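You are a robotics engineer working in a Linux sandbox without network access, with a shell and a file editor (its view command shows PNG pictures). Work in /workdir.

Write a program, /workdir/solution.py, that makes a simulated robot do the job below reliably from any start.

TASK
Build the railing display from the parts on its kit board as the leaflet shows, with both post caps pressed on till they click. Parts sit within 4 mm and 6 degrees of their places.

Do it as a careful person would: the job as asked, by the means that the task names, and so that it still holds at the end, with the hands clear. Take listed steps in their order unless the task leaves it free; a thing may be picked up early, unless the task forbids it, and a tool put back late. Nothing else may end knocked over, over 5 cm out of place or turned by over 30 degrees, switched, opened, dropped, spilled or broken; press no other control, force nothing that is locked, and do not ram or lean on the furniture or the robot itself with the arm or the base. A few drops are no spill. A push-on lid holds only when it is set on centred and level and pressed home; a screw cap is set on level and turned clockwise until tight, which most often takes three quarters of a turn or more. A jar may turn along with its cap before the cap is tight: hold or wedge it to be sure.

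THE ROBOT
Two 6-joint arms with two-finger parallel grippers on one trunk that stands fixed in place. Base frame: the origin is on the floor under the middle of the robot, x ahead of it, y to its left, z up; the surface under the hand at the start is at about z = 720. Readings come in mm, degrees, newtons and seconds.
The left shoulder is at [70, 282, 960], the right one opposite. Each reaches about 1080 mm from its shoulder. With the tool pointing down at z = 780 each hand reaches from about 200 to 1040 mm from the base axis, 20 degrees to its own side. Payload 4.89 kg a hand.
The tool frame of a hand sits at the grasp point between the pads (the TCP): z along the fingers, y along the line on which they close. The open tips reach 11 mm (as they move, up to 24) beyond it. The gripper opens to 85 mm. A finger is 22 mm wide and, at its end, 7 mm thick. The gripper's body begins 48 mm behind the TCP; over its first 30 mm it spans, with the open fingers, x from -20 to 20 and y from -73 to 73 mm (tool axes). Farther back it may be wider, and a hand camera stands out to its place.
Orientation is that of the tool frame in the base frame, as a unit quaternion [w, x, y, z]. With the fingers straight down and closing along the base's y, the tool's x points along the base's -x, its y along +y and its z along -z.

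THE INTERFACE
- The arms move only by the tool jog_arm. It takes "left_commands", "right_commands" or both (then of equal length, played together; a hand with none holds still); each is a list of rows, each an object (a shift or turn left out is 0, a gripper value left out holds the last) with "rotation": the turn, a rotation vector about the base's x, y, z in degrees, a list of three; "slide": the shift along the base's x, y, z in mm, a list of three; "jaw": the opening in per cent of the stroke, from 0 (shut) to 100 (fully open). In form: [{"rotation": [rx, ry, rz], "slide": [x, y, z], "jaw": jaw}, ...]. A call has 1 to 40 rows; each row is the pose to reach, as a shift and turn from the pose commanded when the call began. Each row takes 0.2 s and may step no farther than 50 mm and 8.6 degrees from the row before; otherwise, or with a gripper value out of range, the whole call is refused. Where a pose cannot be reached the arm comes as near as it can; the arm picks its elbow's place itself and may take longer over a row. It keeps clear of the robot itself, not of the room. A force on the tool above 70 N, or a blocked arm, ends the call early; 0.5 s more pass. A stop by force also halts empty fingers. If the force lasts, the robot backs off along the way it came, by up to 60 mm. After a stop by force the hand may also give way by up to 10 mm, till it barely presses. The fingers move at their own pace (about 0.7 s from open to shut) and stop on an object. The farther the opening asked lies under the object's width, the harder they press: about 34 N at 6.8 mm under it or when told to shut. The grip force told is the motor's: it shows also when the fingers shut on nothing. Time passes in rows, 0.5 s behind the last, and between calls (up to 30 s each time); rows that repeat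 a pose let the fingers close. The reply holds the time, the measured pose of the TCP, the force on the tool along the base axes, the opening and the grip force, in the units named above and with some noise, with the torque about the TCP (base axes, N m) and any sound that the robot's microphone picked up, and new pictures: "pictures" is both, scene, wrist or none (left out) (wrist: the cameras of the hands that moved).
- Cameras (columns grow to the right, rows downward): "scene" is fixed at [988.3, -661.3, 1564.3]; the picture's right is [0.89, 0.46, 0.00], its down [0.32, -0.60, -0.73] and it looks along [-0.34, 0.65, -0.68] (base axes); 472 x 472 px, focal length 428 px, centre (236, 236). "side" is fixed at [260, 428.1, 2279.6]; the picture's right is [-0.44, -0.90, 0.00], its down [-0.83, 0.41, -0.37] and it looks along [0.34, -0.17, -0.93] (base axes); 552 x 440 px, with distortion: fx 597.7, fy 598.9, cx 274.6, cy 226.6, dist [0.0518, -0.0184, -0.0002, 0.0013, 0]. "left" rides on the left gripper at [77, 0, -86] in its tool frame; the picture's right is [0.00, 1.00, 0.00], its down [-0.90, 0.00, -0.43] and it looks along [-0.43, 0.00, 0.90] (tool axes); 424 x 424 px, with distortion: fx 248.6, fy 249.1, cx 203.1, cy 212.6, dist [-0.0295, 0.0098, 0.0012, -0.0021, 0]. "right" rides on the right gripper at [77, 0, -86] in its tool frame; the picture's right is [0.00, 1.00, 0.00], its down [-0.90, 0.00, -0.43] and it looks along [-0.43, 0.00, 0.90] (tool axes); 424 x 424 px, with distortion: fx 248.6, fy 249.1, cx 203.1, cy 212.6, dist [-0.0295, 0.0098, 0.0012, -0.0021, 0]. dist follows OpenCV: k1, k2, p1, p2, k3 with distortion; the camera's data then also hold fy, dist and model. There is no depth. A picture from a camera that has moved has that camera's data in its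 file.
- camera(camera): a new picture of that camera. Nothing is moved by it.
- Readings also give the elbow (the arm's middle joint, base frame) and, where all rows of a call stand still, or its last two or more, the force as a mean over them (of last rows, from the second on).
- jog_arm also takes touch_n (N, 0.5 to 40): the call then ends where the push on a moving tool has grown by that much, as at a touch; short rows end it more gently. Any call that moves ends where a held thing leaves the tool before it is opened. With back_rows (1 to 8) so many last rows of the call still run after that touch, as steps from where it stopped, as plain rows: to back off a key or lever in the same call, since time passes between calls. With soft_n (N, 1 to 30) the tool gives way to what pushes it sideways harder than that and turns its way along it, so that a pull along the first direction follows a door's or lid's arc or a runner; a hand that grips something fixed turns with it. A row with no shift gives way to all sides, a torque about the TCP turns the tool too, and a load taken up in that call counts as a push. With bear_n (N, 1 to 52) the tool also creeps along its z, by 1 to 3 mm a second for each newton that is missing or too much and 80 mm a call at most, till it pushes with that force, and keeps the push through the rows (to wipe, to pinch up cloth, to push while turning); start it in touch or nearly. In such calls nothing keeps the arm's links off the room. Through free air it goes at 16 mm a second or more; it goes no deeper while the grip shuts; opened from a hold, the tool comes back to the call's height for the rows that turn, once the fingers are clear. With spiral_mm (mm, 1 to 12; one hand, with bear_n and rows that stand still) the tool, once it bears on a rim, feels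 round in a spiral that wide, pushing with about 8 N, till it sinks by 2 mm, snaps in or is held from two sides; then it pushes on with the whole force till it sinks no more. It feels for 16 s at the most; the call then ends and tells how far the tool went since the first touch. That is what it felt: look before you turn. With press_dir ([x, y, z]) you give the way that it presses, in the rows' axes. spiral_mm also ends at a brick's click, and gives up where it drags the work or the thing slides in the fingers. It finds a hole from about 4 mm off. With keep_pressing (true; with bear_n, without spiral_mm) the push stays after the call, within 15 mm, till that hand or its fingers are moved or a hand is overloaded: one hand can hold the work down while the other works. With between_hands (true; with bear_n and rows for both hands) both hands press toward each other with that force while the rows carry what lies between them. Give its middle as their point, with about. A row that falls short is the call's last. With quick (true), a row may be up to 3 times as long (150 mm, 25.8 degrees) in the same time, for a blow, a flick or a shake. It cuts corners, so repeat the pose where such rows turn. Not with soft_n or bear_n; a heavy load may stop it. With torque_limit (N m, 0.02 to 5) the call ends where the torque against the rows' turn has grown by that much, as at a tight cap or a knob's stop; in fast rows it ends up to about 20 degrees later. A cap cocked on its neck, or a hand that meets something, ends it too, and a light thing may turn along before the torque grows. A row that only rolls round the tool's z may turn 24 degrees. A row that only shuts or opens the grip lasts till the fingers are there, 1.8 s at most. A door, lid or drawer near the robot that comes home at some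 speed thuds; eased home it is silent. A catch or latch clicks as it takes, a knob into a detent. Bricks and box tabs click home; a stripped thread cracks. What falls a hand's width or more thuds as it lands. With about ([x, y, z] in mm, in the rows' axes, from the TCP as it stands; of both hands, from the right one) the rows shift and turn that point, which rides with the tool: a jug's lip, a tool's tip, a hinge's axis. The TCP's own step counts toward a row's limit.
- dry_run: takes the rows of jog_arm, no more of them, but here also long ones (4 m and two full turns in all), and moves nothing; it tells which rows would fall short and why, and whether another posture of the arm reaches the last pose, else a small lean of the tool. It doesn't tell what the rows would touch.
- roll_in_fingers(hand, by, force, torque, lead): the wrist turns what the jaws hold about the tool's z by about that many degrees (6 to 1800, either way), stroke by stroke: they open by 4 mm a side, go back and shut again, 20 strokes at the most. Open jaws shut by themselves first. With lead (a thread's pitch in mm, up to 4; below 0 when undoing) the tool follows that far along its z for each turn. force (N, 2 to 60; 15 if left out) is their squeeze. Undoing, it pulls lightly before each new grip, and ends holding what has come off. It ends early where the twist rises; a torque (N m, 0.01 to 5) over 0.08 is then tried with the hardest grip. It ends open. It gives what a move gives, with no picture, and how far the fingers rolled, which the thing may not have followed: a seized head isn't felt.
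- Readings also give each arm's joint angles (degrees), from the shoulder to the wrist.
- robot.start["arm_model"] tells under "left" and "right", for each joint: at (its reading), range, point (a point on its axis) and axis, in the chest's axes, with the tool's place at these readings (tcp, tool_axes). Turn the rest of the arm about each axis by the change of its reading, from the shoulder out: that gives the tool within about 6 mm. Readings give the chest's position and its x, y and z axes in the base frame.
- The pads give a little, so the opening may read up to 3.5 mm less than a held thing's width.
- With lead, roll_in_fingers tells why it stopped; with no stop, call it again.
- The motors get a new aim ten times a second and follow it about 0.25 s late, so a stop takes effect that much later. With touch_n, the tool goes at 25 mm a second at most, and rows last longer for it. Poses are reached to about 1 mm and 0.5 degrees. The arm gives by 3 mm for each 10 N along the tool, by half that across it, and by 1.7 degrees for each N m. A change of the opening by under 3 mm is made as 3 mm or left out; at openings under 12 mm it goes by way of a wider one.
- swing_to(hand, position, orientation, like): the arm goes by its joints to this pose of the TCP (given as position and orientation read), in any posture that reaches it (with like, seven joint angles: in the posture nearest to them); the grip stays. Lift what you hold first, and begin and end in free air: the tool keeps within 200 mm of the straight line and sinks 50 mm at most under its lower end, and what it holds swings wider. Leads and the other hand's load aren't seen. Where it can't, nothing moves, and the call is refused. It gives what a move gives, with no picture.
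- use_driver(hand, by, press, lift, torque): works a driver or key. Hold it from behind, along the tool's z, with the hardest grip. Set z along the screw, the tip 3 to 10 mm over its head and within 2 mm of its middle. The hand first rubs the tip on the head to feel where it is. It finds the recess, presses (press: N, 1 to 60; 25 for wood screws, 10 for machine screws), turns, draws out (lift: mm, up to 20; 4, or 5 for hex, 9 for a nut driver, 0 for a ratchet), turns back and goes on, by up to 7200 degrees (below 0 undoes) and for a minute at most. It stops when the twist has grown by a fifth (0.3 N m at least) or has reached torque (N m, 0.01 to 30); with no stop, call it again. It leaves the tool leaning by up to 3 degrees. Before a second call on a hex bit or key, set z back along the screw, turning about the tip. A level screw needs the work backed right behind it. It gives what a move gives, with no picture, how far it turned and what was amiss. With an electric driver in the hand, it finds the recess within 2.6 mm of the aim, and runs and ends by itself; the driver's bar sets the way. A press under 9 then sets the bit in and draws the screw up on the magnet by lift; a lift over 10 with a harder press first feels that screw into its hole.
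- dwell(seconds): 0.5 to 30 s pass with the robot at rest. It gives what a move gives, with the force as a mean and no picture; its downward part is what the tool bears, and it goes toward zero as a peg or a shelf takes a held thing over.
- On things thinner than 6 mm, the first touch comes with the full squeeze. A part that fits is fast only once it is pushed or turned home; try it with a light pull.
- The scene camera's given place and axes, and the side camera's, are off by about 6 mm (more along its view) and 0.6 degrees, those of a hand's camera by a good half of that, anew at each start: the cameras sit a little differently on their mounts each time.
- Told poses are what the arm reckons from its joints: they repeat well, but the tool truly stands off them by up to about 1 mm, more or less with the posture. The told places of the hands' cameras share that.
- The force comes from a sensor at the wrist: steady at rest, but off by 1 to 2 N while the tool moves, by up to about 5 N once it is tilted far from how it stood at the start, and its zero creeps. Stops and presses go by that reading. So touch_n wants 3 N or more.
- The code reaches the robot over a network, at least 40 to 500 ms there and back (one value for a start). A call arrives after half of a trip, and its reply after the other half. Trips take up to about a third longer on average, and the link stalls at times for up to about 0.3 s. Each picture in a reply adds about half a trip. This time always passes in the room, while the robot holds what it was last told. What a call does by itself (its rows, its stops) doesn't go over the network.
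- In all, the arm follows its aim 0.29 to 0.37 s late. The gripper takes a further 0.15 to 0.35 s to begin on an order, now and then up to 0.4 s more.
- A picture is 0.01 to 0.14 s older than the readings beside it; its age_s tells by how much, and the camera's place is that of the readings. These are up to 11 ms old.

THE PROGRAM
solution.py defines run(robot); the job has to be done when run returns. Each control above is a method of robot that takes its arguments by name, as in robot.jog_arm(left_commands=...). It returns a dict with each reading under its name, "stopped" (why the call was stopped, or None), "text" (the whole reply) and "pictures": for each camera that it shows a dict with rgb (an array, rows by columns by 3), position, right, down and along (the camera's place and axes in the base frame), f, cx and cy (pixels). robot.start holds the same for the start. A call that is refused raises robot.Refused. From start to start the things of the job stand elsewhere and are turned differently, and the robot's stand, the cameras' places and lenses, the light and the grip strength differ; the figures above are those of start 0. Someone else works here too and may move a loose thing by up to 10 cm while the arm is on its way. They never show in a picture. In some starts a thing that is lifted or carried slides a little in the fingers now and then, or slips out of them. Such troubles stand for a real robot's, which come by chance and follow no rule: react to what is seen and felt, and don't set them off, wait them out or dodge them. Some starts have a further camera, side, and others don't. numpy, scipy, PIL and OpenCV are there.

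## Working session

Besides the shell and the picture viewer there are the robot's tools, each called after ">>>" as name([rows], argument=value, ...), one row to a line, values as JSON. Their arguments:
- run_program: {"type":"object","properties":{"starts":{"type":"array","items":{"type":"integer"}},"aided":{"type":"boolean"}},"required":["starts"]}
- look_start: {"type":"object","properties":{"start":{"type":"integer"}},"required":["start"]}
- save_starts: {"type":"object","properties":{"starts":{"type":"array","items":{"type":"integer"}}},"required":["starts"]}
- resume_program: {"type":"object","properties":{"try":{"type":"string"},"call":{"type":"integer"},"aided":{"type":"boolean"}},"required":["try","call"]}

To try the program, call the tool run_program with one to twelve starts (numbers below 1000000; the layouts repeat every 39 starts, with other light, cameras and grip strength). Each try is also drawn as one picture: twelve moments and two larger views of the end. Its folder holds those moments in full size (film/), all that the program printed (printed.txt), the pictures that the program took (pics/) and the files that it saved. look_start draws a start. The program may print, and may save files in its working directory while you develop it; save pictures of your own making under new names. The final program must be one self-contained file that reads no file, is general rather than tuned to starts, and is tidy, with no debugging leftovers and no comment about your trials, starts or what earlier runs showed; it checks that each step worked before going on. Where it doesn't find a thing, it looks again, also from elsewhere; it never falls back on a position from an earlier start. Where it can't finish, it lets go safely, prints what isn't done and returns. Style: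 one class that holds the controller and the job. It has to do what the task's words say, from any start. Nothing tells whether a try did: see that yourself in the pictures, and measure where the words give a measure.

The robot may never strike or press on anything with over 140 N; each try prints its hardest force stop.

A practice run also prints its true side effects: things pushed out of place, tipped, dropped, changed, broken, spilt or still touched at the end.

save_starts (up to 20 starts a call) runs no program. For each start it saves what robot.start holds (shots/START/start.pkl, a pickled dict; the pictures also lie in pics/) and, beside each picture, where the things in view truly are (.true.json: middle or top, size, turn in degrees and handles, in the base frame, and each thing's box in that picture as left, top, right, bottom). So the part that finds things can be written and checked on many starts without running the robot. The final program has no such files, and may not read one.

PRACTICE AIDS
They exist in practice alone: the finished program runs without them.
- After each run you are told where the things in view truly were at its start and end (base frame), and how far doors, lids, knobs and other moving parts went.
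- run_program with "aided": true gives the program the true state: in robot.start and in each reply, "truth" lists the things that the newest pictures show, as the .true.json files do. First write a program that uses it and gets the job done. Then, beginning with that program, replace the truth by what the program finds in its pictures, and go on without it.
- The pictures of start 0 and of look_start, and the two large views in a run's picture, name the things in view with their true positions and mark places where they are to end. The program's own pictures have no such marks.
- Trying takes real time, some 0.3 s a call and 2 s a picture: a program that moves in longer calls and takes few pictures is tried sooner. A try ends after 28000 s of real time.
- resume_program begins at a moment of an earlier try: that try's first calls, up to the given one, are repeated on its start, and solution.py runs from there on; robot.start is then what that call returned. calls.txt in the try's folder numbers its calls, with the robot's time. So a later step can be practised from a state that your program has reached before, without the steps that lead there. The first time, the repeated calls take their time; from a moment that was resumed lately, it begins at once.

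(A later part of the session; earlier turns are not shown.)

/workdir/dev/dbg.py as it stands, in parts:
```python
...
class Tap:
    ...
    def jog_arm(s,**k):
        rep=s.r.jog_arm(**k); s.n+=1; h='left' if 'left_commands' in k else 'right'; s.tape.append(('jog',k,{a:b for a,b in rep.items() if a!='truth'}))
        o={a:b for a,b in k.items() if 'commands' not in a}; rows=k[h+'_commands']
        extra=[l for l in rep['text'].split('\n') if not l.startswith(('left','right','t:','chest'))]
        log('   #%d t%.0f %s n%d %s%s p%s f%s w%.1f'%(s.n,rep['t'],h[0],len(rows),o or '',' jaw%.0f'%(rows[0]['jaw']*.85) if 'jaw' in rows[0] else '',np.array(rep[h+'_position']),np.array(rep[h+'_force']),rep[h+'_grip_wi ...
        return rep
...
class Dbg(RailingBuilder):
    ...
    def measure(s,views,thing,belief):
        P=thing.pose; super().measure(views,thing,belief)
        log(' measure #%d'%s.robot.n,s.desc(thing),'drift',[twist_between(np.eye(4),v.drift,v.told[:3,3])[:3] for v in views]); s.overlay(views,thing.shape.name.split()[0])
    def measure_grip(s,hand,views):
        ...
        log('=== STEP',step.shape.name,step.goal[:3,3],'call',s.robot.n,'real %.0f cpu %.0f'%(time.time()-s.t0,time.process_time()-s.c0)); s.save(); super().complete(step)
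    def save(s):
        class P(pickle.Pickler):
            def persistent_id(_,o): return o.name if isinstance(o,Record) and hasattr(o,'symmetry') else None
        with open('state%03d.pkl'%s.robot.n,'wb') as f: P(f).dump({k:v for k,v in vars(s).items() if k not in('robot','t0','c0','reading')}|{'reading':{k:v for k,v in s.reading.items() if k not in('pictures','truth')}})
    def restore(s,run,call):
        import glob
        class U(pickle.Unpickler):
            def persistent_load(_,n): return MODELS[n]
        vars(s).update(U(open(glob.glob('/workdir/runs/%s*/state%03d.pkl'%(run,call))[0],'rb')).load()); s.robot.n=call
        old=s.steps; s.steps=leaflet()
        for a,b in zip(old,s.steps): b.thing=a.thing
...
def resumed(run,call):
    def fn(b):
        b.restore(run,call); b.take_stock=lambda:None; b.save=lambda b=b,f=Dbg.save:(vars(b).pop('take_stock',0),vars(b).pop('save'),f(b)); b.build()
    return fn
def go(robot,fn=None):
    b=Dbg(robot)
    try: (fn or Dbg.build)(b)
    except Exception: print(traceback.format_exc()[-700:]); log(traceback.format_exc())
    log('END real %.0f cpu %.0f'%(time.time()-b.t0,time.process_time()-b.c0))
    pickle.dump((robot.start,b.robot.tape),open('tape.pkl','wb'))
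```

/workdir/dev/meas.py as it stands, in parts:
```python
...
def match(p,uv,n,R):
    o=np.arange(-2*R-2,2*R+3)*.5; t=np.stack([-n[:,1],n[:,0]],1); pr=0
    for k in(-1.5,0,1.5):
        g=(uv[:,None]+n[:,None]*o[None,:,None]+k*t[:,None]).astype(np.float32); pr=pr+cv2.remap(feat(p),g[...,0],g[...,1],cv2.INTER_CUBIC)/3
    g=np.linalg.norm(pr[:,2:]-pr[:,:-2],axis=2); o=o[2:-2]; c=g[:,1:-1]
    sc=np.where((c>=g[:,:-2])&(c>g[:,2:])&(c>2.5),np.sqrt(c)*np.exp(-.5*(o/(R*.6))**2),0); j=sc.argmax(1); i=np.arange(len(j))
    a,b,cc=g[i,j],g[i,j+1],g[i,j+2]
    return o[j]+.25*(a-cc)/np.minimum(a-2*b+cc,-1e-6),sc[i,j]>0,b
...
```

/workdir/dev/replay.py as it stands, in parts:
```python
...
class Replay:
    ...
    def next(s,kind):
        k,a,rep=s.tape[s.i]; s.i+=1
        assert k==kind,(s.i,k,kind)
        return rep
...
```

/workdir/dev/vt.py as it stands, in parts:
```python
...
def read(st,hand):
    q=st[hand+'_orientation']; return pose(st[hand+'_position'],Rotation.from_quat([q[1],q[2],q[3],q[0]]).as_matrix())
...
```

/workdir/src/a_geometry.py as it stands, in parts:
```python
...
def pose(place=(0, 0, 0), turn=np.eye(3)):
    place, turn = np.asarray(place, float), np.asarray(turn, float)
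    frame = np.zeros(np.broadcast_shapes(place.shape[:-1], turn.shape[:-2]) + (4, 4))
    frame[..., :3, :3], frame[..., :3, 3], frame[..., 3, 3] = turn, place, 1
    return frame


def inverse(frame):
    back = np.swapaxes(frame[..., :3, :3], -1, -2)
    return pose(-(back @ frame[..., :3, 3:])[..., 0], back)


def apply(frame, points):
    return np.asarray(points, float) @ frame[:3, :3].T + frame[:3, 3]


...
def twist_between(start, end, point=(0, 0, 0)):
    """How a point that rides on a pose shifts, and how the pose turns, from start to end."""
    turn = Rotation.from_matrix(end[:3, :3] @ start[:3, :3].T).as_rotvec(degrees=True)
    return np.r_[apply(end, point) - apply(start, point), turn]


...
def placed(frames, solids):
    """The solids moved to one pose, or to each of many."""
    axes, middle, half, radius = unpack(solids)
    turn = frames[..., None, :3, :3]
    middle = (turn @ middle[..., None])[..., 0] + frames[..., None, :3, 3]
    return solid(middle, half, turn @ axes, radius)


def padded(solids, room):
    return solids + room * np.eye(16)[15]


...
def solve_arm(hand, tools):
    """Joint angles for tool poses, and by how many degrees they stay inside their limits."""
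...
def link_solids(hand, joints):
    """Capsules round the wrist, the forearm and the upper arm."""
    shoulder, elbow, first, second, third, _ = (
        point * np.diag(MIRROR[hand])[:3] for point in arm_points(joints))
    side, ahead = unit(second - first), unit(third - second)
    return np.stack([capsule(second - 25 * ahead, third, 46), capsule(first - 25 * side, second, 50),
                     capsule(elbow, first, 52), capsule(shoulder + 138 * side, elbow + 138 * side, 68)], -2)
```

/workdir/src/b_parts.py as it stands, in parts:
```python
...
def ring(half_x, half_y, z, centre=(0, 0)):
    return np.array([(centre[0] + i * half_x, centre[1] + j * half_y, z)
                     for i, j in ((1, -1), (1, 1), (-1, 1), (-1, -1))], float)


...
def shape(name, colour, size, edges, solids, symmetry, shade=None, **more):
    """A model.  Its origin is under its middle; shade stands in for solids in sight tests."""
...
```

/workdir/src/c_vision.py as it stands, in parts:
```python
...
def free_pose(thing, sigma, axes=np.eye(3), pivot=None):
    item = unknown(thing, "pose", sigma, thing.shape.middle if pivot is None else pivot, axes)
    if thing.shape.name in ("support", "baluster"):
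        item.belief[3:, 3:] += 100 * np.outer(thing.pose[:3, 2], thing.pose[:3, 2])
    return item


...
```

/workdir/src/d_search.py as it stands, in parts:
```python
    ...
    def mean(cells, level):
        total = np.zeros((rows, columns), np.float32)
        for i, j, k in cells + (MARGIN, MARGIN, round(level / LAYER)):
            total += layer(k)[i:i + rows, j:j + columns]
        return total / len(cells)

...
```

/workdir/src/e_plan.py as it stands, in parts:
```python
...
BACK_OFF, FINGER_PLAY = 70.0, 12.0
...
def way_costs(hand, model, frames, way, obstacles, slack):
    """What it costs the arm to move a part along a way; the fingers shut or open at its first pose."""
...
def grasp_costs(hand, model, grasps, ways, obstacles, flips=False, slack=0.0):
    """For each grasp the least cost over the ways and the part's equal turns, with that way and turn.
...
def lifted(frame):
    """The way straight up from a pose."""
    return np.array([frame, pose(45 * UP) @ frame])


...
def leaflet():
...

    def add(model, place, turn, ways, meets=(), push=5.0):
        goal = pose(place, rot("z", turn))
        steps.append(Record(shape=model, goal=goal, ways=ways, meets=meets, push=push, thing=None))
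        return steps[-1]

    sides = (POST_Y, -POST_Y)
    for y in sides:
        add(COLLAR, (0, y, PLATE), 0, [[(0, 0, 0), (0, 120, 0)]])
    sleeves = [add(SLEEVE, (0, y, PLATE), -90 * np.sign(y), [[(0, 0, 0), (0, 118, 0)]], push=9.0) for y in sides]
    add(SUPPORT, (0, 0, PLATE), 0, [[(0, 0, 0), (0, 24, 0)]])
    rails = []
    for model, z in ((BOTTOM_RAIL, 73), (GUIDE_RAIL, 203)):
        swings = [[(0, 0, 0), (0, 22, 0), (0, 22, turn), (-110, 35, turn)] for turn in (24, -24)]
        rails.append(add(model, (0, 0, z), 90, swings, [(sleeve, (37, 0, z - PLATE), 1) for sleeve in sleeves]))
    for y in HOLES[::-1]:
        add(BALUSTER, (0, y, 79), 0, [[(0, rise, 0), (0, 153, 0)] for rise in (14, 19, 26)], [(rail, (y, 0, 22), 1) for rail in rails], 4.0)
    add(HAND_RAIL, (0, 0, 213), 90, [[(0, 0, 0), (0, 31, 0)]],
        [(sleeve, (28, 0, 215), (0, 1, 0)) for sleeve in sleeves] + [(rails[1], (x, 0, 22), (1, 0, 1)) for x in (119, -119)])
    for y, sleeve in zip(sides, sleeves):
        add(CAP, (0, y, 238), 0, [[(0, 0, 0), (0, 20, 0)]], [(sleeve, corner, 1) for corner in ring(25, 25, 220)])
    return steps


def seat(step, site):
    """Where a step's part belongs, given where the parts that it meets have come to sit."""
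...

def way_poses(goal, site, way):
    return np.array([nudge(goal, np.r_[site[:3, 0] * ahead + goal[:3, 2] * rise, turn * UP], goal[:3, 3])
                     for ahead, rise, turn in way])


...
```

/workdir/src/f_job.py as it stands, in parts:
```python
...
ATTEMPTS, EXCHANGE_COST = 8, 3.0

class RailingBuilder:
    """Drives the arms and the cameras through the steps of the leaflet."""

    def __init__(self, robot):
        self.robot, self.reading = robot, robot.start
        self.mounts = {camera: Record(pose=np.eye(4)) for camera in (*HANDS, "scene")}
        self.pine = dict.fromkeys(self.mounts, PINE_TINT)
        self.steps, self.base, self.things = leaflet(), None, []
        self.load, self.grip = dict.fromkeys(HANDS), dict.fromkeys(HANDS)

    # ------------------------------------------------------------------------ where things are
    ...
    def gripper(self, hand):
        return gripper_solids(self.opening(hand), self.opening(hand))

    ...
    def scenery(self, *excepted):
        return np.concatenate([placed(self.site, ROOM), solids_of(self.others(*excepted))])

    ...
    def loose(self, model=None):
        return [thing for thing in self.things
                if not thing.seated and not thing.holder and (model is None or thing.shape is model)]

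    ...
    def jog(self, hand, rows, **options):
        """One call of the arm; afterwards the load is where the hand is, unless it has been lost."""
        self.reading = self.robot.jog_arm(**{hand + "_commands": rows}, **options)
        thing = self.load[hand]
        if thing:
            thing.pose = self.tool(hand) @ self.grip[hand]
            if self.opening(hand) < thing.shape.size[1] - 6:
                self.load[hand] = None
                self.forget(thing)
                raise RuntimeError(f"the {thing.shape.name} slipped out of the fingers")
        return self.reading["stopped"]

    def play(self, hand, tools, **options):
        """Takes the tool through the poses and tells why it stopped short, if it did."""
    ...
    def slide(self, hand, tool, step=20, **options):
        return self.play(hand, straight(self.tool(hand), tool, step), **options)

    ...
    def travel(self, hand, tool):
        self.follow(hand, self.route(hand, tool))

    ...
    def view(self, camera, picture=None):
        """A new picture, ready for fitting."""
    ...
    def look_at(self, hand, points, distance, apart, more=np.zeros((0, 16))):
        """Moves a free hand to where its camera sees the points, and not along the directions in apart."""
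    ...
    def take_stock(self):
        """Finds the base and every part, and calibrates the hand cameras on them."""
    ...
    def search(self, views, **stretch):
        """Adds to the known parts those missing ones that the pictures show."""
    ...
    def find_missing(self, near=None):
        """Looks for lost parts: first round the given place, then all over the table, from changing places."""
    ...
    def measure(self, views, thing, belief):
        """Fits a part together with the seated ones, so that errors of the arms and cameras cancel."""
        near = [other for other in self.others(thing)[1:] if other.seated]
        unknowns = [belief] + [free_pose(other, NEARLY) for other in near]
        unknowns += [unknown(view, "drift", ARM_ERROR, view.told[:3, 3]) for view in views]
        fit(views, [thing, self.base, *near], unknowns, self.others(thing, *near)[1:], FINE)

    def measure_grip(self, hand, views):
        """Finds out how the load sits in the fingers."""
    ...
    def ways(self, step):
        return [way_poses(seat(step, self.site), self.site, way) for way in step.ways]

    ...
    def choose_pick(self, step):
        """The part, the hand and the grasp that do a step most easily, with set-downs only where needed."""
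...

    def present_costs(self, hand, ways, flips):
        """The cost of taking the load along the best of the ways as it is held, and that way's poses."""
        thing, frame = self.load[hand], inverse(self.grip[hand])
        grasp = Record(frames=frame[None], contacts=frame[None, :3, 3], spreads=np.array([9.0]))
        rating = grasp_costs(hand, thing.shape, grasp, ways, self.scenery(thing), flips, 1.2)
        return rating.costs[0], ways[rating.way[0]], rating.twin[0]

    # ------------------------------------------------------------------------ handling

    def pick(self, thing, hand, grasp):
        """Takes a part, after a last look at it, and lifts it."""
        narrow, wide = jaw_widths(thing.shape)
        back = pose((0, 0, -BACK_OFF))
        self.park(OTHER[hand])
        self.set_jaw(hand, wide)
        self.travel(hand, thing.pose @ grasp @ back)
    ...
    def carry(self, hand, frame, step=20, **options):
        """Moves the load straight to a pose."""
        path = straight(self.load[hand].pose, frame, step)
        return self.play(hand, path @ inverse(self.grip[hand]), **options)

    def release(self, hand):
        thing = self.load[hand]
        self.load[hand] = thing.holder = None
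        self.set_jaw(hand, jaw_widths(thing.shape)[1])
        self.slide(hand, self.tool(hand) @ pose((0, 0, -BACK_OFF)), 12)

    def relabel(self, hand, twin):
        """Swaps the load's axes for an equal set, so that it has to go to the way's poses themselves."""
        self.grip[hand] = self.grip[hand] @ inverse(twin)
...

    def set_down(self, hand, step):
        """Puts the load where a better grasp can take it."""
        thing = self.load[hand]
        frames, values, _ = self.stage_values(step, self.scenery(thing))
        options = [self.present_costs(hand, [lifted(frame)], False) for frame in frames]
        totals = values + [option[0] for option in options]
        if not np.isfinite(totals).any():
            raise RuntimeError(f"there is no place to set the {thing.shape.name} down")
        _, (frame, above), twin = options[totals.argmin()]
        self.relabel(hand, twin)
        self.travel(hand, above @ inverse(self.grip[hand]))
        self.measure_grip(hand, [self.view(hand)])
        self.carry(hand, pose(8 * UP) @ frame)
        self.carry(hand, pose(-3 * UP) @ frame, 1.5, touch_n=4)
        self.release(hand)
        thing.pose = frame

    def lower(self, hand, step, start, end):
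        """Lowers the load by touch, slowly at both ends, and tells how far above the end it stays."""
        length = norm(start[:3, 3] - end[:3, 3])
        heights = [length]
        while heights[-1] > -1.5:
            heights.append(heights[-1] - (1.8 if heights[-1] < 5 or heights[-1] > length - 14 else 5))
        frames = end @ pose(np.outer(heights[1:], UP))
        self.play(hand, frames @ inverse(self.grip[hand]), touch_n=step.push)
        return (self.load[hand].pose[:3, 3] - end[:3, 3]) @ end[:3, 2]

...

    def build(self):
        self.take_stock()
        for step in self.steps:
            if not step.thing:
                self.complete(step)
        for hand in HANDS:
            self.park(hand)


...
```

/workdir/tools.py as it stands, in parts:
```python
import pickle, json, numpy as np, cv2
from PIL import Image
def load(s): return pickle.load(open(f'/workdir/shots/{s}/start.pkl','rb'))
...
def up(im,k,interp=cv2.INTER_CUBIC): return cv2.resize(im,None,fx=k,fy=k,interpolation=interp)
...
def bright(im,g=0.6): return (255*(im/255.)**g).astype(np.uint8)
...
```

```bash
cd /workdir && python - <<'E'
def sub(f,a,b,n=1):
    t=open(f).read(); assert t.count(a)>=1,(f,a); open(f,'w').write(t.replace(a,b))
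f='src/f_job.py'
t=open(f).read()
i=t.index('    def lower('); j=t.index('    def build(')
t=t[:i]+'''    def aim(self, hand, frame):
        """Corrects the load's pose till the readings show it there."""
        for _ in range(3):
            error = twist_between(self.load[hand].pose, frame)
            if norm(error[:2]) < 0.3 and abs(error[2]) < 1 and norm(error[3:]) < 0.15:
                break
            self.carry(hand, frame, 5)

    def lower(self, hand, end, push):
        """Lowers the load by touch, feeling round where it catches; tells how far above the end it stays."""
        axis = end[:3, 2]

        def height():
            return (self.load[hand].pose[:3, 3] - end[:3, 3]) @ axis

        for feel in (True, True, True, False):
            depths, length = [1.8], height() + 1.5
            while depths[-1] < length:
                depths.append(min(depths[-1] + (4.5 if 12 < depths[-1] < length - 10 else 1.8), length))
            self.play(hand, pose(-np.outer(depths, axis)) @ self.tool(hand), touch_n=push, soft_n=3)
            if feel and height() > SEATED:
                self.jog(hand, [{}] * 3, bear_n=push, spiral_mm=3, press_dir=(-axis).tolist())
            if height() < SEATED:
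                break
        return height()

    def watch(self, hand, way):
        """Brings the other hand to where its camera sees the load meet its place; tells if it got there."""
        model = self.load[hand].shape
        tools = way @ inverse(self.grip[hand])
        tools = np.concatenate([tools, tools[:1] @ pose((0, 0, -BACK_OFF))])
        swept = np.concatenate([solids.reshape(-1, 16) for solids in (
            placed(tools, self.gripper(hand)), link_solids(hand, solve_arm(hand, tools)[0]), placed(way, model.solids))])
        points = np.concatenate([apply(way[1], ring(*model.size[:2] / 2, 0)),
                                 apply(way[0], ring(*model.size[:2] / 2, model.size[2] / 2))])
        own_ray = points.mean(0) - apply(tools[1], CAMERA_PLACE)
        return self.look_at(OTHER[hand], points, 130 + 0.6 * model.size.max(), [own_ray, -own_ray], padded(swept, 15))

    def insert(self, hand, step, way):
        """Takes the load along its way into its place, and back out again if it doesn't go in."""
        thing = self.load[hand]
        self.travel(hand, way_poses(step, self.site, way)[-1] @ inverse(self.grip[hand]))
        cameras = HANDS if self.watch(hand, way_poses(step, self.site, way)) else [hand]
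        passed = []
        try:
            for stop in range(len(way) - 1, 0, -1):
                if passed and self.carry(hand, way_poses(step, self.site, way)[stop], 4.5, touch_n=14):
                    raise Setback("it met something on its way in")
                self.measure_grip(hand, [self.view(camera) for camera in cameras])
                frames = way_poses(step, self.site, way)
                if self.present_cost(hand, frames[:stop + 1]) == np.inf:
                    raise Setback("it has shifted in the fingers")
                self.aim(hand, frames[stop])
                passed.append(self.tool(hand))
            left = self.lower(hand, frames[0], step.push)
            if left > SEATED:
                raise Setback(f"it stuck {left:.1f} mm above its place")
        except Setback:
            for tool in passed[::-1] if self.load[hand] else []:
                self.slide(hand, tool, 6)
            raise
        if step.shape is CAP:
            self.jog(hand, [{}] * 10, bear_n=36, press_dir=[0, 0, -1])
        self.release(hand)
        thing.pose, thing.seated, step.thing = seat(step, self.site), True, thing
        self.measure([self.view(camera) for camera in cameras], thing, free_pose(thing, np.array([2, 2, 3, 1.5, 1.5, 2])))

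    def complete(self, step):
        for _ in range(ATTEMPTS):
            try:
                if not any(self.load.values()):
                    if not self.loose(step.shape):
                        self.find_missing()
                    self.pick(*self.choose_pick(step))
                hand = next(hand for hand in HANDS if self.load[hand])
                rating = self.rate_grip(hand, self.ways(step), True)
                if rating.costs[0] == np.inf:
                    self.set_down(hand, step)
                else:
                    self.relabel(hand, rating.twin[0])
                    self.insert(hand, step, step.ways[rating.way[0]])
                    return
            except Setback as trouble:
                print(f"{step.shape.name}: {trouble}")
        raise Setback(f"the {step.shape.name} could not be put in")

'''+t[j:]
i=t.index('    def present_costs('); j=t.index('    # ------------------------------------------------------------------------ handling')
t=t[:i]+'''    def rate_grip(self, hand, ways, flips=False):
        """How well the load can be taken along the ways as it is held."""
        thing, frame = self.load[hand], inverse(self.grip[hand])
        grasp = Record(frames=frame[None], contacts=frame[None, :3, 3], spreads=np.array([9.0]))
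        return grasp_costs(hand, thing.shape, grasp, ways, self.scenery(thing), flips, 1.2)

    def present_cost(self, hand, way):
        thing = self.load[hand]
        return way_costs(hand, thing.shape, inverse(self.grip[hand])[None], way, self.scenery(thing), 2.0)[0]

'''+t[j:]
t=t.replace('RuntimeError','Setback')
t=t.replace('''

class RailingBuilder:''','''SEATED = 2.5


class Setback(Exception):
    """Something didn't go as planned; the step may be tried again."""


class RailingBuilder:''')
open(f,'w').write(t)
sub(f,'''        options = [self.present_costs(hand, [lifted(frame)], False) for frame in frames]
        totals = values + [option[0] for option in options]
''','''        ratings = [self.rate_grip(hand, [lifted(frame)]) for frame in frames]
        totals = values + [rating.costs[0] for rating in ratings]
''')
sub(f,'''        _, (frame, above), twin = options[totals.argmin()]
        self.relabel(hand, twin)
''','''        frame, above = lifted(frames[totals.argmin()])
        self.relabel(hand, ratings[totals.argmin()].twin[0])
''')
sub(f,'[way_poses(seat(step, self.site), self.site, way) for way in step.ways]','[way_poses(step, self.site, way) for way in step.ways]')
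sub('src/e_plan.py','''def way_poses(goal, site, way):
''','''def way_poses(step, site, way):
    goal = seat(step, site)
''')
sub('src/e_plan.py','[[(0, 0, 0), (0, 120, 0)]])','[[(0, 0, 0), (0, 6, 0), (0, 120, 0)]], push=5.0)')
sub('src/e_plan.py','meets=(), push=5.0','meets=(), push=9.0')
sub('src/e_plan.py','[[(0, 0, 0), (0, 118, 0)]], push=9.0)','[[(0, 0, 0), (0, 118, 0)]])')
sub('src/e_plan.py','for rail in rails], 4.0)','for rail in rails], 6.0)')
f='dev/dbg.py'
sub(f,"b.restore(run,call); b.take_stock=lambda:None; b.save=lambda b=b,f=Dbg.save:(vars(b).pop('take_stock',0),vars(b).pop('save'),f(b)); b.build()","b.restore(run,call); b.build()")
sub(f,"    def save(s):","    def take_stock(s):\n        if not s.base: super().take_stock()\n    def save(s):")
sub(f,"""if not l.startswith(('left','right','t:','chest'))]""","""if not l.startswith(('left_','right_','t:','chest','left joints','right joints'))]""")
sub(f,"""o or ''""","""' '.join(a[:-2].strip('_')+str(b) for a,b in o.items() if a!='press_dir')""")
sub(f,"""np.array(rep[h+'_force']),rep[h+'_grip_width'])""","""np.array(rep[h+'_force']),rep[h+'_grip_width'])""")
sub(f,"""'drift',[twist_between(np.eye(4),v.drift,v.told[:3,3])[:3] for v in views])""","""'drift',*[twist_between(np.eye(4),v.drift,v.told[:3,3])[:3] for v in views])""")
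E
cat > res.sh <<'E'
#!/bin/bash
# res.sh [run call]: write the dev stub
if [ -z "$1" ]; then F="None"; else F="resumed('$1',$2)"; fi
cat > /workdir/solution.py <<EE
import sys; sys.path.insert(0,'/workdir/dev')
from dbg import *
def run(robot): go(robot,$F)
EE
E
chmod +x res.sh; ./res.sh 009 110; python -c "import solution"
```

```text
(no output)
```

>>> resume_program(try="009_start0", call=110, aided=true)

```text
start 0: the program ran to its end; ended at 945 s after 277 calls; force stops 0; side effects: none; picture: runs/011_start0/film.png
truly, at the start (base frame, mm): white trim collar middle [731.0, 506.0, 740.0], turned 125.0 degrees; bracketed post sleeve middle [879.0, -242.0, 841.0], turned 166.0 degrees; white trim collar middle [747.0, 663.0, 740.0], turned -27.0 degrees; bracketed post sleeve middle [748.0, -362.0, 830.0], turned 52.0 degrees; white rail support middle [897.0, 724.0, 742.0], turned 157.0 degrees; white bottom rail middle [628.0, 504.0, 746.0], turned -96.0 degrees; silver guide rail middle [663.0, 183.0, 742.0], turned -90.0 degrees; black baluster middle [758.0, -93.0, 804.0], turned -90.0 degrees; black baluster middle [758.0, -140.0, 804.0], turned -90.0 degrees; black baluster middle [758.0, -187.0, 804.0], turned -90.0 degrees; black baluster middle [758.0, -234.0, 804.0], turned -90.0 degrees; black baluster middle [758.0, -281.0, 804.0], turned -90.0 degrees; cedar hand rail middle [668.0, -137.0, 744.0], turned -90.0 degrees; black post cap middle [884.0, 460.0, 748.0], turned -85.0 degrees; black post cap middle [868.0, 568.0, 748.0], turned -85.0 degrees; railing display base middle [813.0, 183.0, 800.0], turned -90.0 degrees
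truly, at the end (base frame, mm): white trim collar middle [814.0, 12.0, 768.0], turned 180.0 degrees; bracketed post sleeve middle [813.0, 344.0, 869.0], turned -90.0 degrees; white trim collar middle [813.0, 353.0, 768.0], turned -90.0 degrees; bracketed post sleeve middle [813.0, 22.0, 869.0], turned 90.0 degrees; white rail support middle [814.0, 183.0, 781.0], turned 112.0 degrees; white bottom rail middle [813.0, 183.0, 819.0], turned 90.0 degrees; silver guide rail middle [813.0, 183.0, 945.0], turned 90.0 degrees; black baluster middle [813.0, 277.0, 882.0], turned -91.0 degrees; black baluster middle [813.0, 230.0, 882.0], turned -75.0 degrees; black baluster middle [813.0, 184.0, 882.0], turned -75.0 degrees; black baluster middle [813.0, 137.0, 882.0], turned -31.0 degrees; black baluster middle [813.0, 89.0, 882.0], turned -76.0 degrees; cedar hand rail middle [813.0, 183.0, 957.0], turned 90.0 degrees; black post cap middle [813.0, 13.0, 986.0], turned 0.0 degrees; black post cap middle [813.0, 353.0, 986.0], turned 90.0 degrees; vice jaw middle [532.0, -580.0, 950.0], slid to -0.0 (shut 0.0, open 80.0)
truly, parts that move: vice jaw slides from 0 (shut) to 80 (open) mm: -0 at the start, -0 to -0 on the way, -0 at the end
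```

```bash
cd /workdir && cat > dev/show.py <<'E'
import sys,re,glob
f=glob.glob('/workdir/runs/%s*/log.txt'%sys.argv[1])[0]
L=open(f).read().split('\n'); lo=int(sys.argv[2]) if len(sys.argv)>2 else 0; hi=int(sys.argv[3]) if len(sys.argv)>3 else 10**6
mode=sys.argv[4] if len(sys.argv)>4 else 'some'
n=0
for l in L:
    m=re.match(r'\s+#(\d+) ',l)
    if m: n=int(m[1])
    if not lo<=n<=hi: continue
    if mode!='all':
        if l.startswith(' review []  []') or l.startswith('  found'): continue
        if m and not re.search('stopped|soft|bear|leant|sound|click|thud|fell|short',l): continue
    l=re.sub(r' +',' ',l).replace('[ ','[').replace(' ]',']').replace('the ','').replace('stopped in row','row').replace(' (left hand)','').replace(' (right hand)','').replace('array','')
    print(l[:210])
E
python dev/show.py 011 110
```

```text
 measure #119 support at [83.8 540.8 57.2] sup 0.70 tint 0.53 seen 52 vs truth [-0.9 -0.8 -0.1] yaw 0.3/157 tilt 0.6/0 drift [0.1 0.1 0.]
 grip change [0.3 0.7 -1. -0.1 -0.6 0.]
 measure #125 support at [-0.9 -0.7 75.] sup 0.85 tint 0.72 seen 105 vs truth [-1.2 -0.4 1.] yaw 0.0/112 tilt 0.2/1 drift [0.2 -0.3 0.4] [-0.2 -0.4 -0.1]
 grip change [0.4 -1. -0.3 0.1 -0.1 -0.]
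 #129 t344 l n13 touch9.0 soft3 p[809.9 183. 796.1] f[-4.5 -1.2 5.2] w23.5 
 measure #133 support at [0.2 0.3 51.2] sup 0.89 tint 0.95 seen 124 vs truth [-1.1 -0.4 1.2] yaw 0.0/112 tilt 0.5/0 drift [0.1 -0.4 0.8] [-0.2 -0.4 -0.1]
=== STEP bottom rail [0. 0. 73.] call 133 real 21 cpu 2
PICK left bottom rail at [-185.3 321.7 14.8] sup 0.93 tint 0.83 seen 569 vs truth [-0.9 -0.1 -0.4] yaw 84.4/-96 tilt 0.4/0 grasp [0. 0. 35.2] z [-0. 0. -1.] x [-0.1 -1. -0.]
 measure #143 bottom rail at [-187.3 321.4 60.] sup 0.83 tint 0.89 seen 81 vs truth [-1.8 -0.4 -0.1] yaw 84.4/-96 tilt 0.6/0 drift [0. -0. -0.]
 grip change [-0.3 1.3 -0. 0. 0.2 -0.1]
 measure #150 bottom rail at [-111.4 -0.5 124.2] sup 0.91 tint 0.94 seen 214 vs truth [-0.7 -0.3 0.2] yaw 113.8/114 tilt 0.6/0 drift [-0. -0.1 0.3] [-0.4 -0.2 -0.1]
 grip change [-0.3 -1.7 -0.6 -0.4 0.1 -0.]
 measure #156 bottom rail at [0.5 1.6 110.8] sup 0.90 tint 0.90 seen 213 vs truth [-0.8 -0.1 0.8] yaw 113.7/114 tilt 0.3/1 drift [0.1 -0.2 0.6] [-0.6 -0.1 -0.1]
 grip change [0.4 0.3 0.2 -0.1 0. 0.1]
 measure #160 bottom rail at [0.1 -0.3 110.9] sup 0.85 tint 0.88 seen 205 vs truth [-0.3 -0. 0.9] yaw 90.0/90 tilt 0.2/1 drift [0.2 -0. 0.7] [-0.6 -0.2 -0.1]
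 grip change [-0.9 -0.2 0.4 -0.1 0.2 0.1]
 #164 t418 l n12 touch9.0 soft3 p[813. 183.4 839.2] f[-0.1 -0.3 1.] w30.0 
 measure #168 bottom rail at [-0.2 0.2 88.7] sup 0.93 tint 0.91 seen 269 vs truth [-0.6 -0.5 0.7] yaw 90.0/90 tilt 0.4/0 drift [0.3 0.1 0.6] [-0.5 -0.3 0.]
=== STEP guide rail [0. 0. 203.] call 168 real 49 cpu 3
PICK left guide rail at [-150.1 -0. 10.5] sup 0.91 tint 0.82 seen 473 vs truth [-0.5 -0.9 -0.5] yaw 90.0/-90 tilt 0.1/0 grasp [0. 0. 32.2] z [-0. -0. -1.] x [0. -1. 0.]
 measure #179 guide rail at [-151.7 0.6 55.4] sup 0.73 tint 0.83 seen 85 vs truth [-1.1 -0.2 0.4] yaw 90.1/-90 tilt 0.0/0 drift [0.7 -0. 0.3]
 grip change [-0.4 0.5 -0.3 -0. 0.3 -0.2]
 measure #184 guide rail at [-111.5 -0.3 250.5] sup 0.79 tint 0.87 seen 210 vs truth [-0.9 -0. 0.5] yaw 114.0/114 tilt 0.1/0 drift [0.1 0. 0.4] [-0.5 0. 0.5]
 grip change [0.1 -1.2 -0.3 -0.1 -0.1 0.2]
 measure #188 guide rail at [0.3 0.3 236.1] sup 0.82 tint 0.63 seen 183 vs truth [-1. -0.3 0.1] yaw 114.0/114 tilt 0.1/0 drift [0.2 -0. 0.2] [-0.7 -0.1 0.6]
 grip change [0.4 0.1 0.5 -0. 0. 0.]
 measure #194 guide rail at [-0.3 -0.2 236.8] sup 0.84 tint 0.64 seen 209 vs truth [-0.6 0.1 -0.2] yaw 90.2/90 tilt 0.2/0 drift [0.1 0. 0.4] [-0.6 0.1 0.5]
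 grip change [-0.5 0.2 0.2 0.2 0.1 -0.1]
 #198 t487 l n12 touch9.0 soft3 p[813.1 183.3 966.] f[0.6 0.4 0.3] w30.0 
 measure #202 guide rail at [-0.3 0.4 214.2] sup 0.89 tint 0.86 seen 245 vs truth [-0.6 -0.3 0.2] yaw 90.3/90 tilt 0.2/0 drift [-0. 0. 0.1] [-0.6 0. 0.4]
=== STEP baluster [0. 94. 79.] call 202 real 76 cpu 5
PICK left baluster at [-55. -276.2 71.5] sup 0.85 tint 0.74 seen 200 vs truth [-0.1 -0.9 -1.4] yaw 0.1/-90 tilt 0.2/0 grasp [-4. 1.1 153.4] z [0.3 -0.1 -1.] x [-0.9 0.2 -0.3]
 measure #211 baluster at [-53.1 -277.2 114.8] sup 0.81 tint 0.81 seen 57 vs truth [1.7 -0.9 -3.] yaw -0.1/-90 tilt 1.4/0 drift [0.6 -0.6 -0.]
 grip change [-3.2 -0.4 2.9 0.3 1.5 -0.1]
 measure #216 baluster at [-3.3 96.1 308.] sup 0.75 tint 0.89 seen 101 vs truth [-0.7 0.5 -0.] yaw 0.2/-90 tilt 1.7/2 drift [0.1 0.1 0.5] [-0.8 -0.1 0.]
 grip change [3.8 1. -3.9 -0. -1.4 0.]
 #220 t542 l n36 touch6.0 soft3 p[808.8 276.5 987.3] f[0.3 -0.2 -0.3] w15.5 
 measure #224 baluster at [-0.1 95. 151.7] sup 0.76 tint 0.75 seen 66 vs truth [-0.5 0.4 0.7] yaw 0.0/-91 tilt 0.2/0 drift [-0.1 0.2 0.5] [-0.8 0.1 0.1]
=== STEP baluster [0. 47. 79.] call 224 real 102 cpu 11
PICK left baluster at [-55.1 -323.2 71.7] sup 0.82 tint 0.69 seen 202 vs truth [-0.2 -1. -1.2] yaw 0.1/-90 tilt 0.4/0 grasp [-2.9 2.9 153.4] z [0.2 -0.2 -1.] x [-0.7 0.7 -0.3]
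 measure #233 baluster at [-53.9 -325.7 113.7] sup 0.83 tint 0.79 seen 56 vs truth [2. -2.5 -4.2] yaw 0.2/-90 tilt 2.3/0 drift [0.5 -0.8 -0.]
 grip change [-5.6 -0.8 4.1 -0.2 2.6 0.]
 measure #238 baluster at [-4. 49.1 309.1] sup 0.78 tint 0.90 seen 101 vs truth [-1.4 -0.5 0.1] yaw 0.0/-75 tilt 2.2/2 drift [0.1 0.3 0.4] [-0.6 -0.5 0.1]
 grip change [5.9 0.1 -5.2 -0.1 -2.3 0.]
 #242 t597 l n36 touch6.0 soft3 p[809.6 230.9 987.2] f[0.1 0.2 0.] w15.5 
 measure #246 baluster at [-0.5 47.2 151.8] sup 0.74 tint 0.71 seen 67 vs truth [-0.8 -0.5 0.8] yaw 0.0/-75 tilt 0.7/0 drift [0.2 0.1 0.4] [-0.7 -0.4 0.1]
=== STEP baluster [0. 0. 79.] call 246 real 133 cpu 16
PICK left baluster at [-55.3 -370.4 71.9] sup 0.83 tint 0.79 seen 164 vs truth [-0.3 -1.2 -1.] yaw 0.1/-90 tilt 0.5/0 grasp [-2.9 2.9 153.4] z [0.2 -0.2 -1.] x [-0.7 0.7 -0.3]
 measure #255 baluster at [-53.7 -372.5 113.6] sup 0.83 tint 0.86 seen 56 vs truth [1.2 -2.2 -4.2] yaw 0.3/-90 tilt 2.2/0 drift [0.5 -0.6 0.2]
 grip change [-4.8 -0.7 3.9 0.2 2.7 -0.]
 measure #261 baluster at [-3. 1.7 308.1] sup 0.77 tint 0.88 seen 84 vs truth [-0.3 -0.9 -0.9] yaw 0.1/-75 tilt 1.2/2 drift [0. 0.1 0.6] [-0. -0.2 -0.7]
 grip change [4. 0.4 -3.9 0. -1.4 -0.]
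 #265 t655 l n36 touch6.0 soft3 p[808.3 185.4 987.2] f[0.4 -0.6 0.6] w15.5 
 measure #269 baluster at [-1.2 0.6 152.1] sup 0.66 tint 0.80 seen 68 vs truth [-1.5 -1.1 1.1] yaw 0.0/-75 tilt 0.2/0 drift [0. -0.2 0.3] [-0.1 -0.2 -0.5]
=== STEP baluster [0. -47. 79.] call 269 real 166 cpu 21
PICK left baluster at [-55. -417.4 72.4] sup 0.86 tint 0.71 seen 198 vs truth [-0. -1.2 -0.5] yaw 0.1/-90 tilt 0.6/0 grasp [-2. 3.5 151.8] z [0.3 -0.4 -0.9] x [-0.4 0.7 -0.5]
 measure #279 baluster at [-53.6 -420.4 115.7] sup 0.84 tint 0.91 seen 61 vs truth [1.3 -4.2 -2.1] yaw 0.1/-90 tilt 1.7/0 drift [0.4 -0.4 0.3]
 grip change [-3.9 -0.3 3.7 0.1 2.4 -0.]
 measure #284 baluster at [-5.6 -46. 306.7] sup 0.78 tint 0.95 seen 108 vs truth [-0.9 0.4 -0.3] yaw 0.0/-30 tilt 1.9/2 drift [0. 0.1 0.5] [-0.3 -0.3 0.1]
 grip change [4.8 0.5 -4.9 0.1 -1.6 -0.1]
 #288 t712 l n36 touch6.0 soft3 p[809. 135.5 985.2] f[0.7 0. 0.] w16.0 
 measure #292 baluster at [-0.5 -46.1 152.3] sup 0.77 tint 0.76 seen 77 vs truth [-0.8 -0.8 1.3] yaw 0.0/-31 tilt 0.2/0 drift [0.3 -0.2 0.4] [-0.3 -0.5 0.2]
=== STEP baluster [0. -94. 79.] call 292 real 195 cpu 25
PICK left baluster at [-55.3 -464.6 72.] sup 0.81 tint 0.69 seen 191 vs truth [-0.3 -1.4 -0.8] yaw 0.1/-90 tilt 0.3/0 grasp [-2.8 2.8 151.8] z [0.4 -0.4 -0.9] x [-0.6 0.6 -0.5]
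 measure #301 baluster at [-51.6 -469. 115.2] sup 0.84 tint 0.91 seen 57 vs truth [3.4 -4.7 -2.6] yaw 0.1/-90 tilt 1.6/0 drift [0.3 -0.4 0.3]
 grip change [-6.4 -0.7 5.7 -0.1 2. 0.1]
 measure #306 baluster at [-7.5 -90.4 307.7] sup 0.82 tint 0.95 seen 104 vs truth [-0.8 -0. -0.2] yaw -0.2/-75 tilt 1.6/2 drift [0.2 -0.2 0.4] [-0.6 -0.1 0.1]
 grip change [6.6 0.3 -6.6 0. -1.5 -0.]
 #310 t763 l n36 touch6.0 soft3 p[808.9 90.3 985.2] f[2.7 -0.1 0.4] w15.5 
 measure #314 baluster at [-0.5 -94.1 152.1] sup 0.78 tint 0.92 seen 73 vs truth [0.2 -0.7 1.1] yaw 0.0/-76 tilt 0.5/0 drift [0.2 -0.2 0.2] [-0.7 -0.2 0.2]
=== STEP hand rail [0. 0. 213.] call 314 real 224 cpu 29
PICK left hand rail at [-145. -320.3 12.] sup 0.90 tint 0.89 seen 147 vs truth [-0.2 -1.1 -0.8] yaw 90.0/-90 tilt 0.2/0 grasp [0. 0. 29.8] z [-0. 0. -1.] x [0. -1. -0.]
 measure #323 hand rail at [-146. -320.7 56.5] sup 0.82 tint 0.82 seen 26 vs truth [-1.1 -1.5 -1.4] yaw 90.0/-90 tilt 0.3/0 drift [0. 0. 0.]
 grip change [0.1 1.5 0.1 -0.1 0.3 -0.]
 measure #329 hand rail at [-3.2 -0.1 257.6] sup 0.78 tint 0.85 seen 102 vs truth [-0.5 0.3 -0.4] yaw 90.2/90 tilt 0.3/0 drift [0.1 0. 0.5] [-0.5 0.4 -0.2]
 grip change [-1.3 -1.8 -0.7 0.3 -0.1 0.]
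 #333 t816 l n14 touch9.0 soft3 p[812.6 183.8 973.2] f[0. -0.3 2.8] w48.0 
 measure #337 hand rail at [-0.6 0. 226.1] sup 0.82 tint 0.88 seen 131 vs truth [-0.9 -0.6 0.1] yaw 90.2/90 tilt 0.7/0 drift [0.3 -0.2 0.4] [-0.6 0.4 -0.2]
=== STEP cap [0. 170. 238.] call 337 real 253 cpu 30
PICK left cap at [55.4 385.6 17.] sup 0.73 tint 0.86 seen 341 vs truth [-0.2 -0.1 -0.1] yaw 5.2/-85 tilt 0.5/0 grasp [0. 0. 28.3] z [0. -0. -1.] x [0.1 -1. 0.]
 measure #347 cap at [53.3 384.9 61.7] sup 0.81 tint 0.92 seen 74 vs truth [-0.3 0.2 0.5] yaw 5.3/-85 tilt 0.3/0 drift [0.3 0. 0.1]
 grip change [-0.1 1. -0.6 0.4 -0.4 0.]
 measure #353 cap at [-2.4 171.2 275.3] sup 0.79 tint 0.84 seen 147 vs truth [-0.8 -0.4 0.2] yaw 0.1/90 tilt 0.5/0 drift [-0.2 0.2 0.2] [-0.4 -0. 0.3]
 grip change [-0.1 -1.7 -0.2 -0. -0.1 -0.]
 #357 t877 l n13 touch9.0 soft3 p[812.9 353.3 998.5] f[0.6 0. 6.5] w60.0 
 #358 t880 l n10 bear36 p[813.4 353.4 973.5] f[2.5 -2. 20.6] w59.5 heard: snap
 measure #362 cap at [0.1 170.8 256.] sup 0.87 tint 0.75 seen 157 vs truth [-0.3 0.2 0.9] yaw -0.4/90 tilt 0.0/0 drift [-0. 0.3 0.2] [-0.4 -0.1 0.2]
=== STEP cap [0. -170. 238.] call 362 real 285 cpu 31
PICK left cap at [71.5 277.4 16.8] sup 0.72 tint 0.89 seen 329 vs truth [-0. -0.3 -0.4] yaw 5.3/-85 tilt 0.4/0 grasp [0. 2.7 27.9] z [0. -0.3 -1.] x [-0.1 1. -0.3]
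 review [('cap', ([-0.4, -0.7, 0.7, -0.2, 0.6, -0.1]))] []
 measure #371 cap at [70.5 277. 62.4] sup 0.70 tint 0.82 seen 75 vs truth [-1. 0.3 0.3] yaw 5.3/-85 tilt 0.2/0 drift [-0.1 0.3 0.2]
 grip change [-0.1 -0.7 -0. -0.3 -0.2 0.]
 measure #376 cap at [-0.3 -169.6 275.5] sup 0.74 tint 0.91 seen 117 vs truth [-0.5 -0.2 0.6] yaw -0.2/0 tilt 0.4/0 drift [0.4 -0.3 0.3] [0. -0.4 0.5]
 grip change [0.4 0.5 -0.2 -0.1 0.2 -0.1]
 #380 t927 l n12 touch9.0 soft3 p[810. 12.7 998.7] f[1.5 0.1 5.6] w60.0 
 #381 t929 l n10 bear36 p[810.3 12.9 990.7] f[1.4 1.4 35.3] w60.0 heard: snap
 measure #385 cap at [-0.2 -169.8 255.9] sup 0.86 tint 0.94 seen 147 vs truth [-0.4 -0.4 0.9] yaw -0.2/0 tilt 0.1/0 drift [0.5 -0.4 0.1] [-0.1 -0.4 0.4]
END real 318 cpu 32
```

View /workdir/runs/011_start0/film.png

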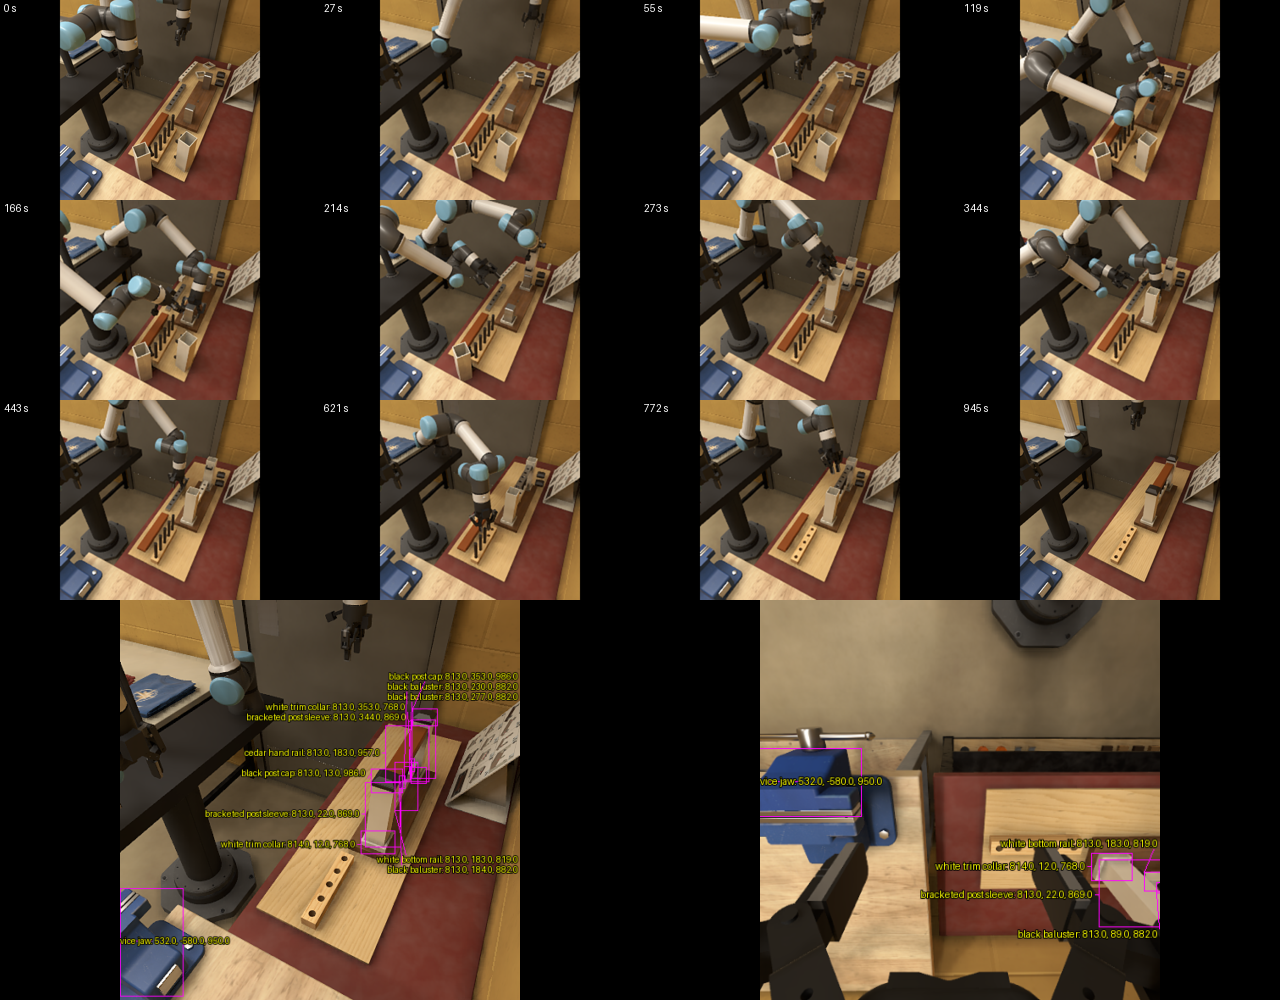

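```bash
cd /workdir && python - <<'E'
import sys; sys.path[:0]=['dev']
import pickle
from tools import *
s,t=pickle.load(open('/workdir/runs/011_start0/tape.pkl','rb'))
r=t[358-111][2]; print([k for k in r if not k.startswith(('left','right'))], r.get('heard'))
a=t[301-111][2]['pictures']['left']['rgb']; b=t[255-111][2]['pictures']['left']['rgb']
ims=[cv2.imread('runs/011_start0/o%03d_baluster.jpg'%k)[...,::-1][250:500,190:440] for k in (301,255)]
save('t',np.vstack([np.hstack([up(i,2.4) for i in ims]),np.hstack([cv2.resize(bright(x[167:333,127:293],.5),(600,600),interpolation=cv2.INTER_CUBIC) for x in (a,b)])]))
E
```

```text
['stopped', 'text', 't', 'chest position', 'chest axes', 'heard', 'pictures'] snap
```

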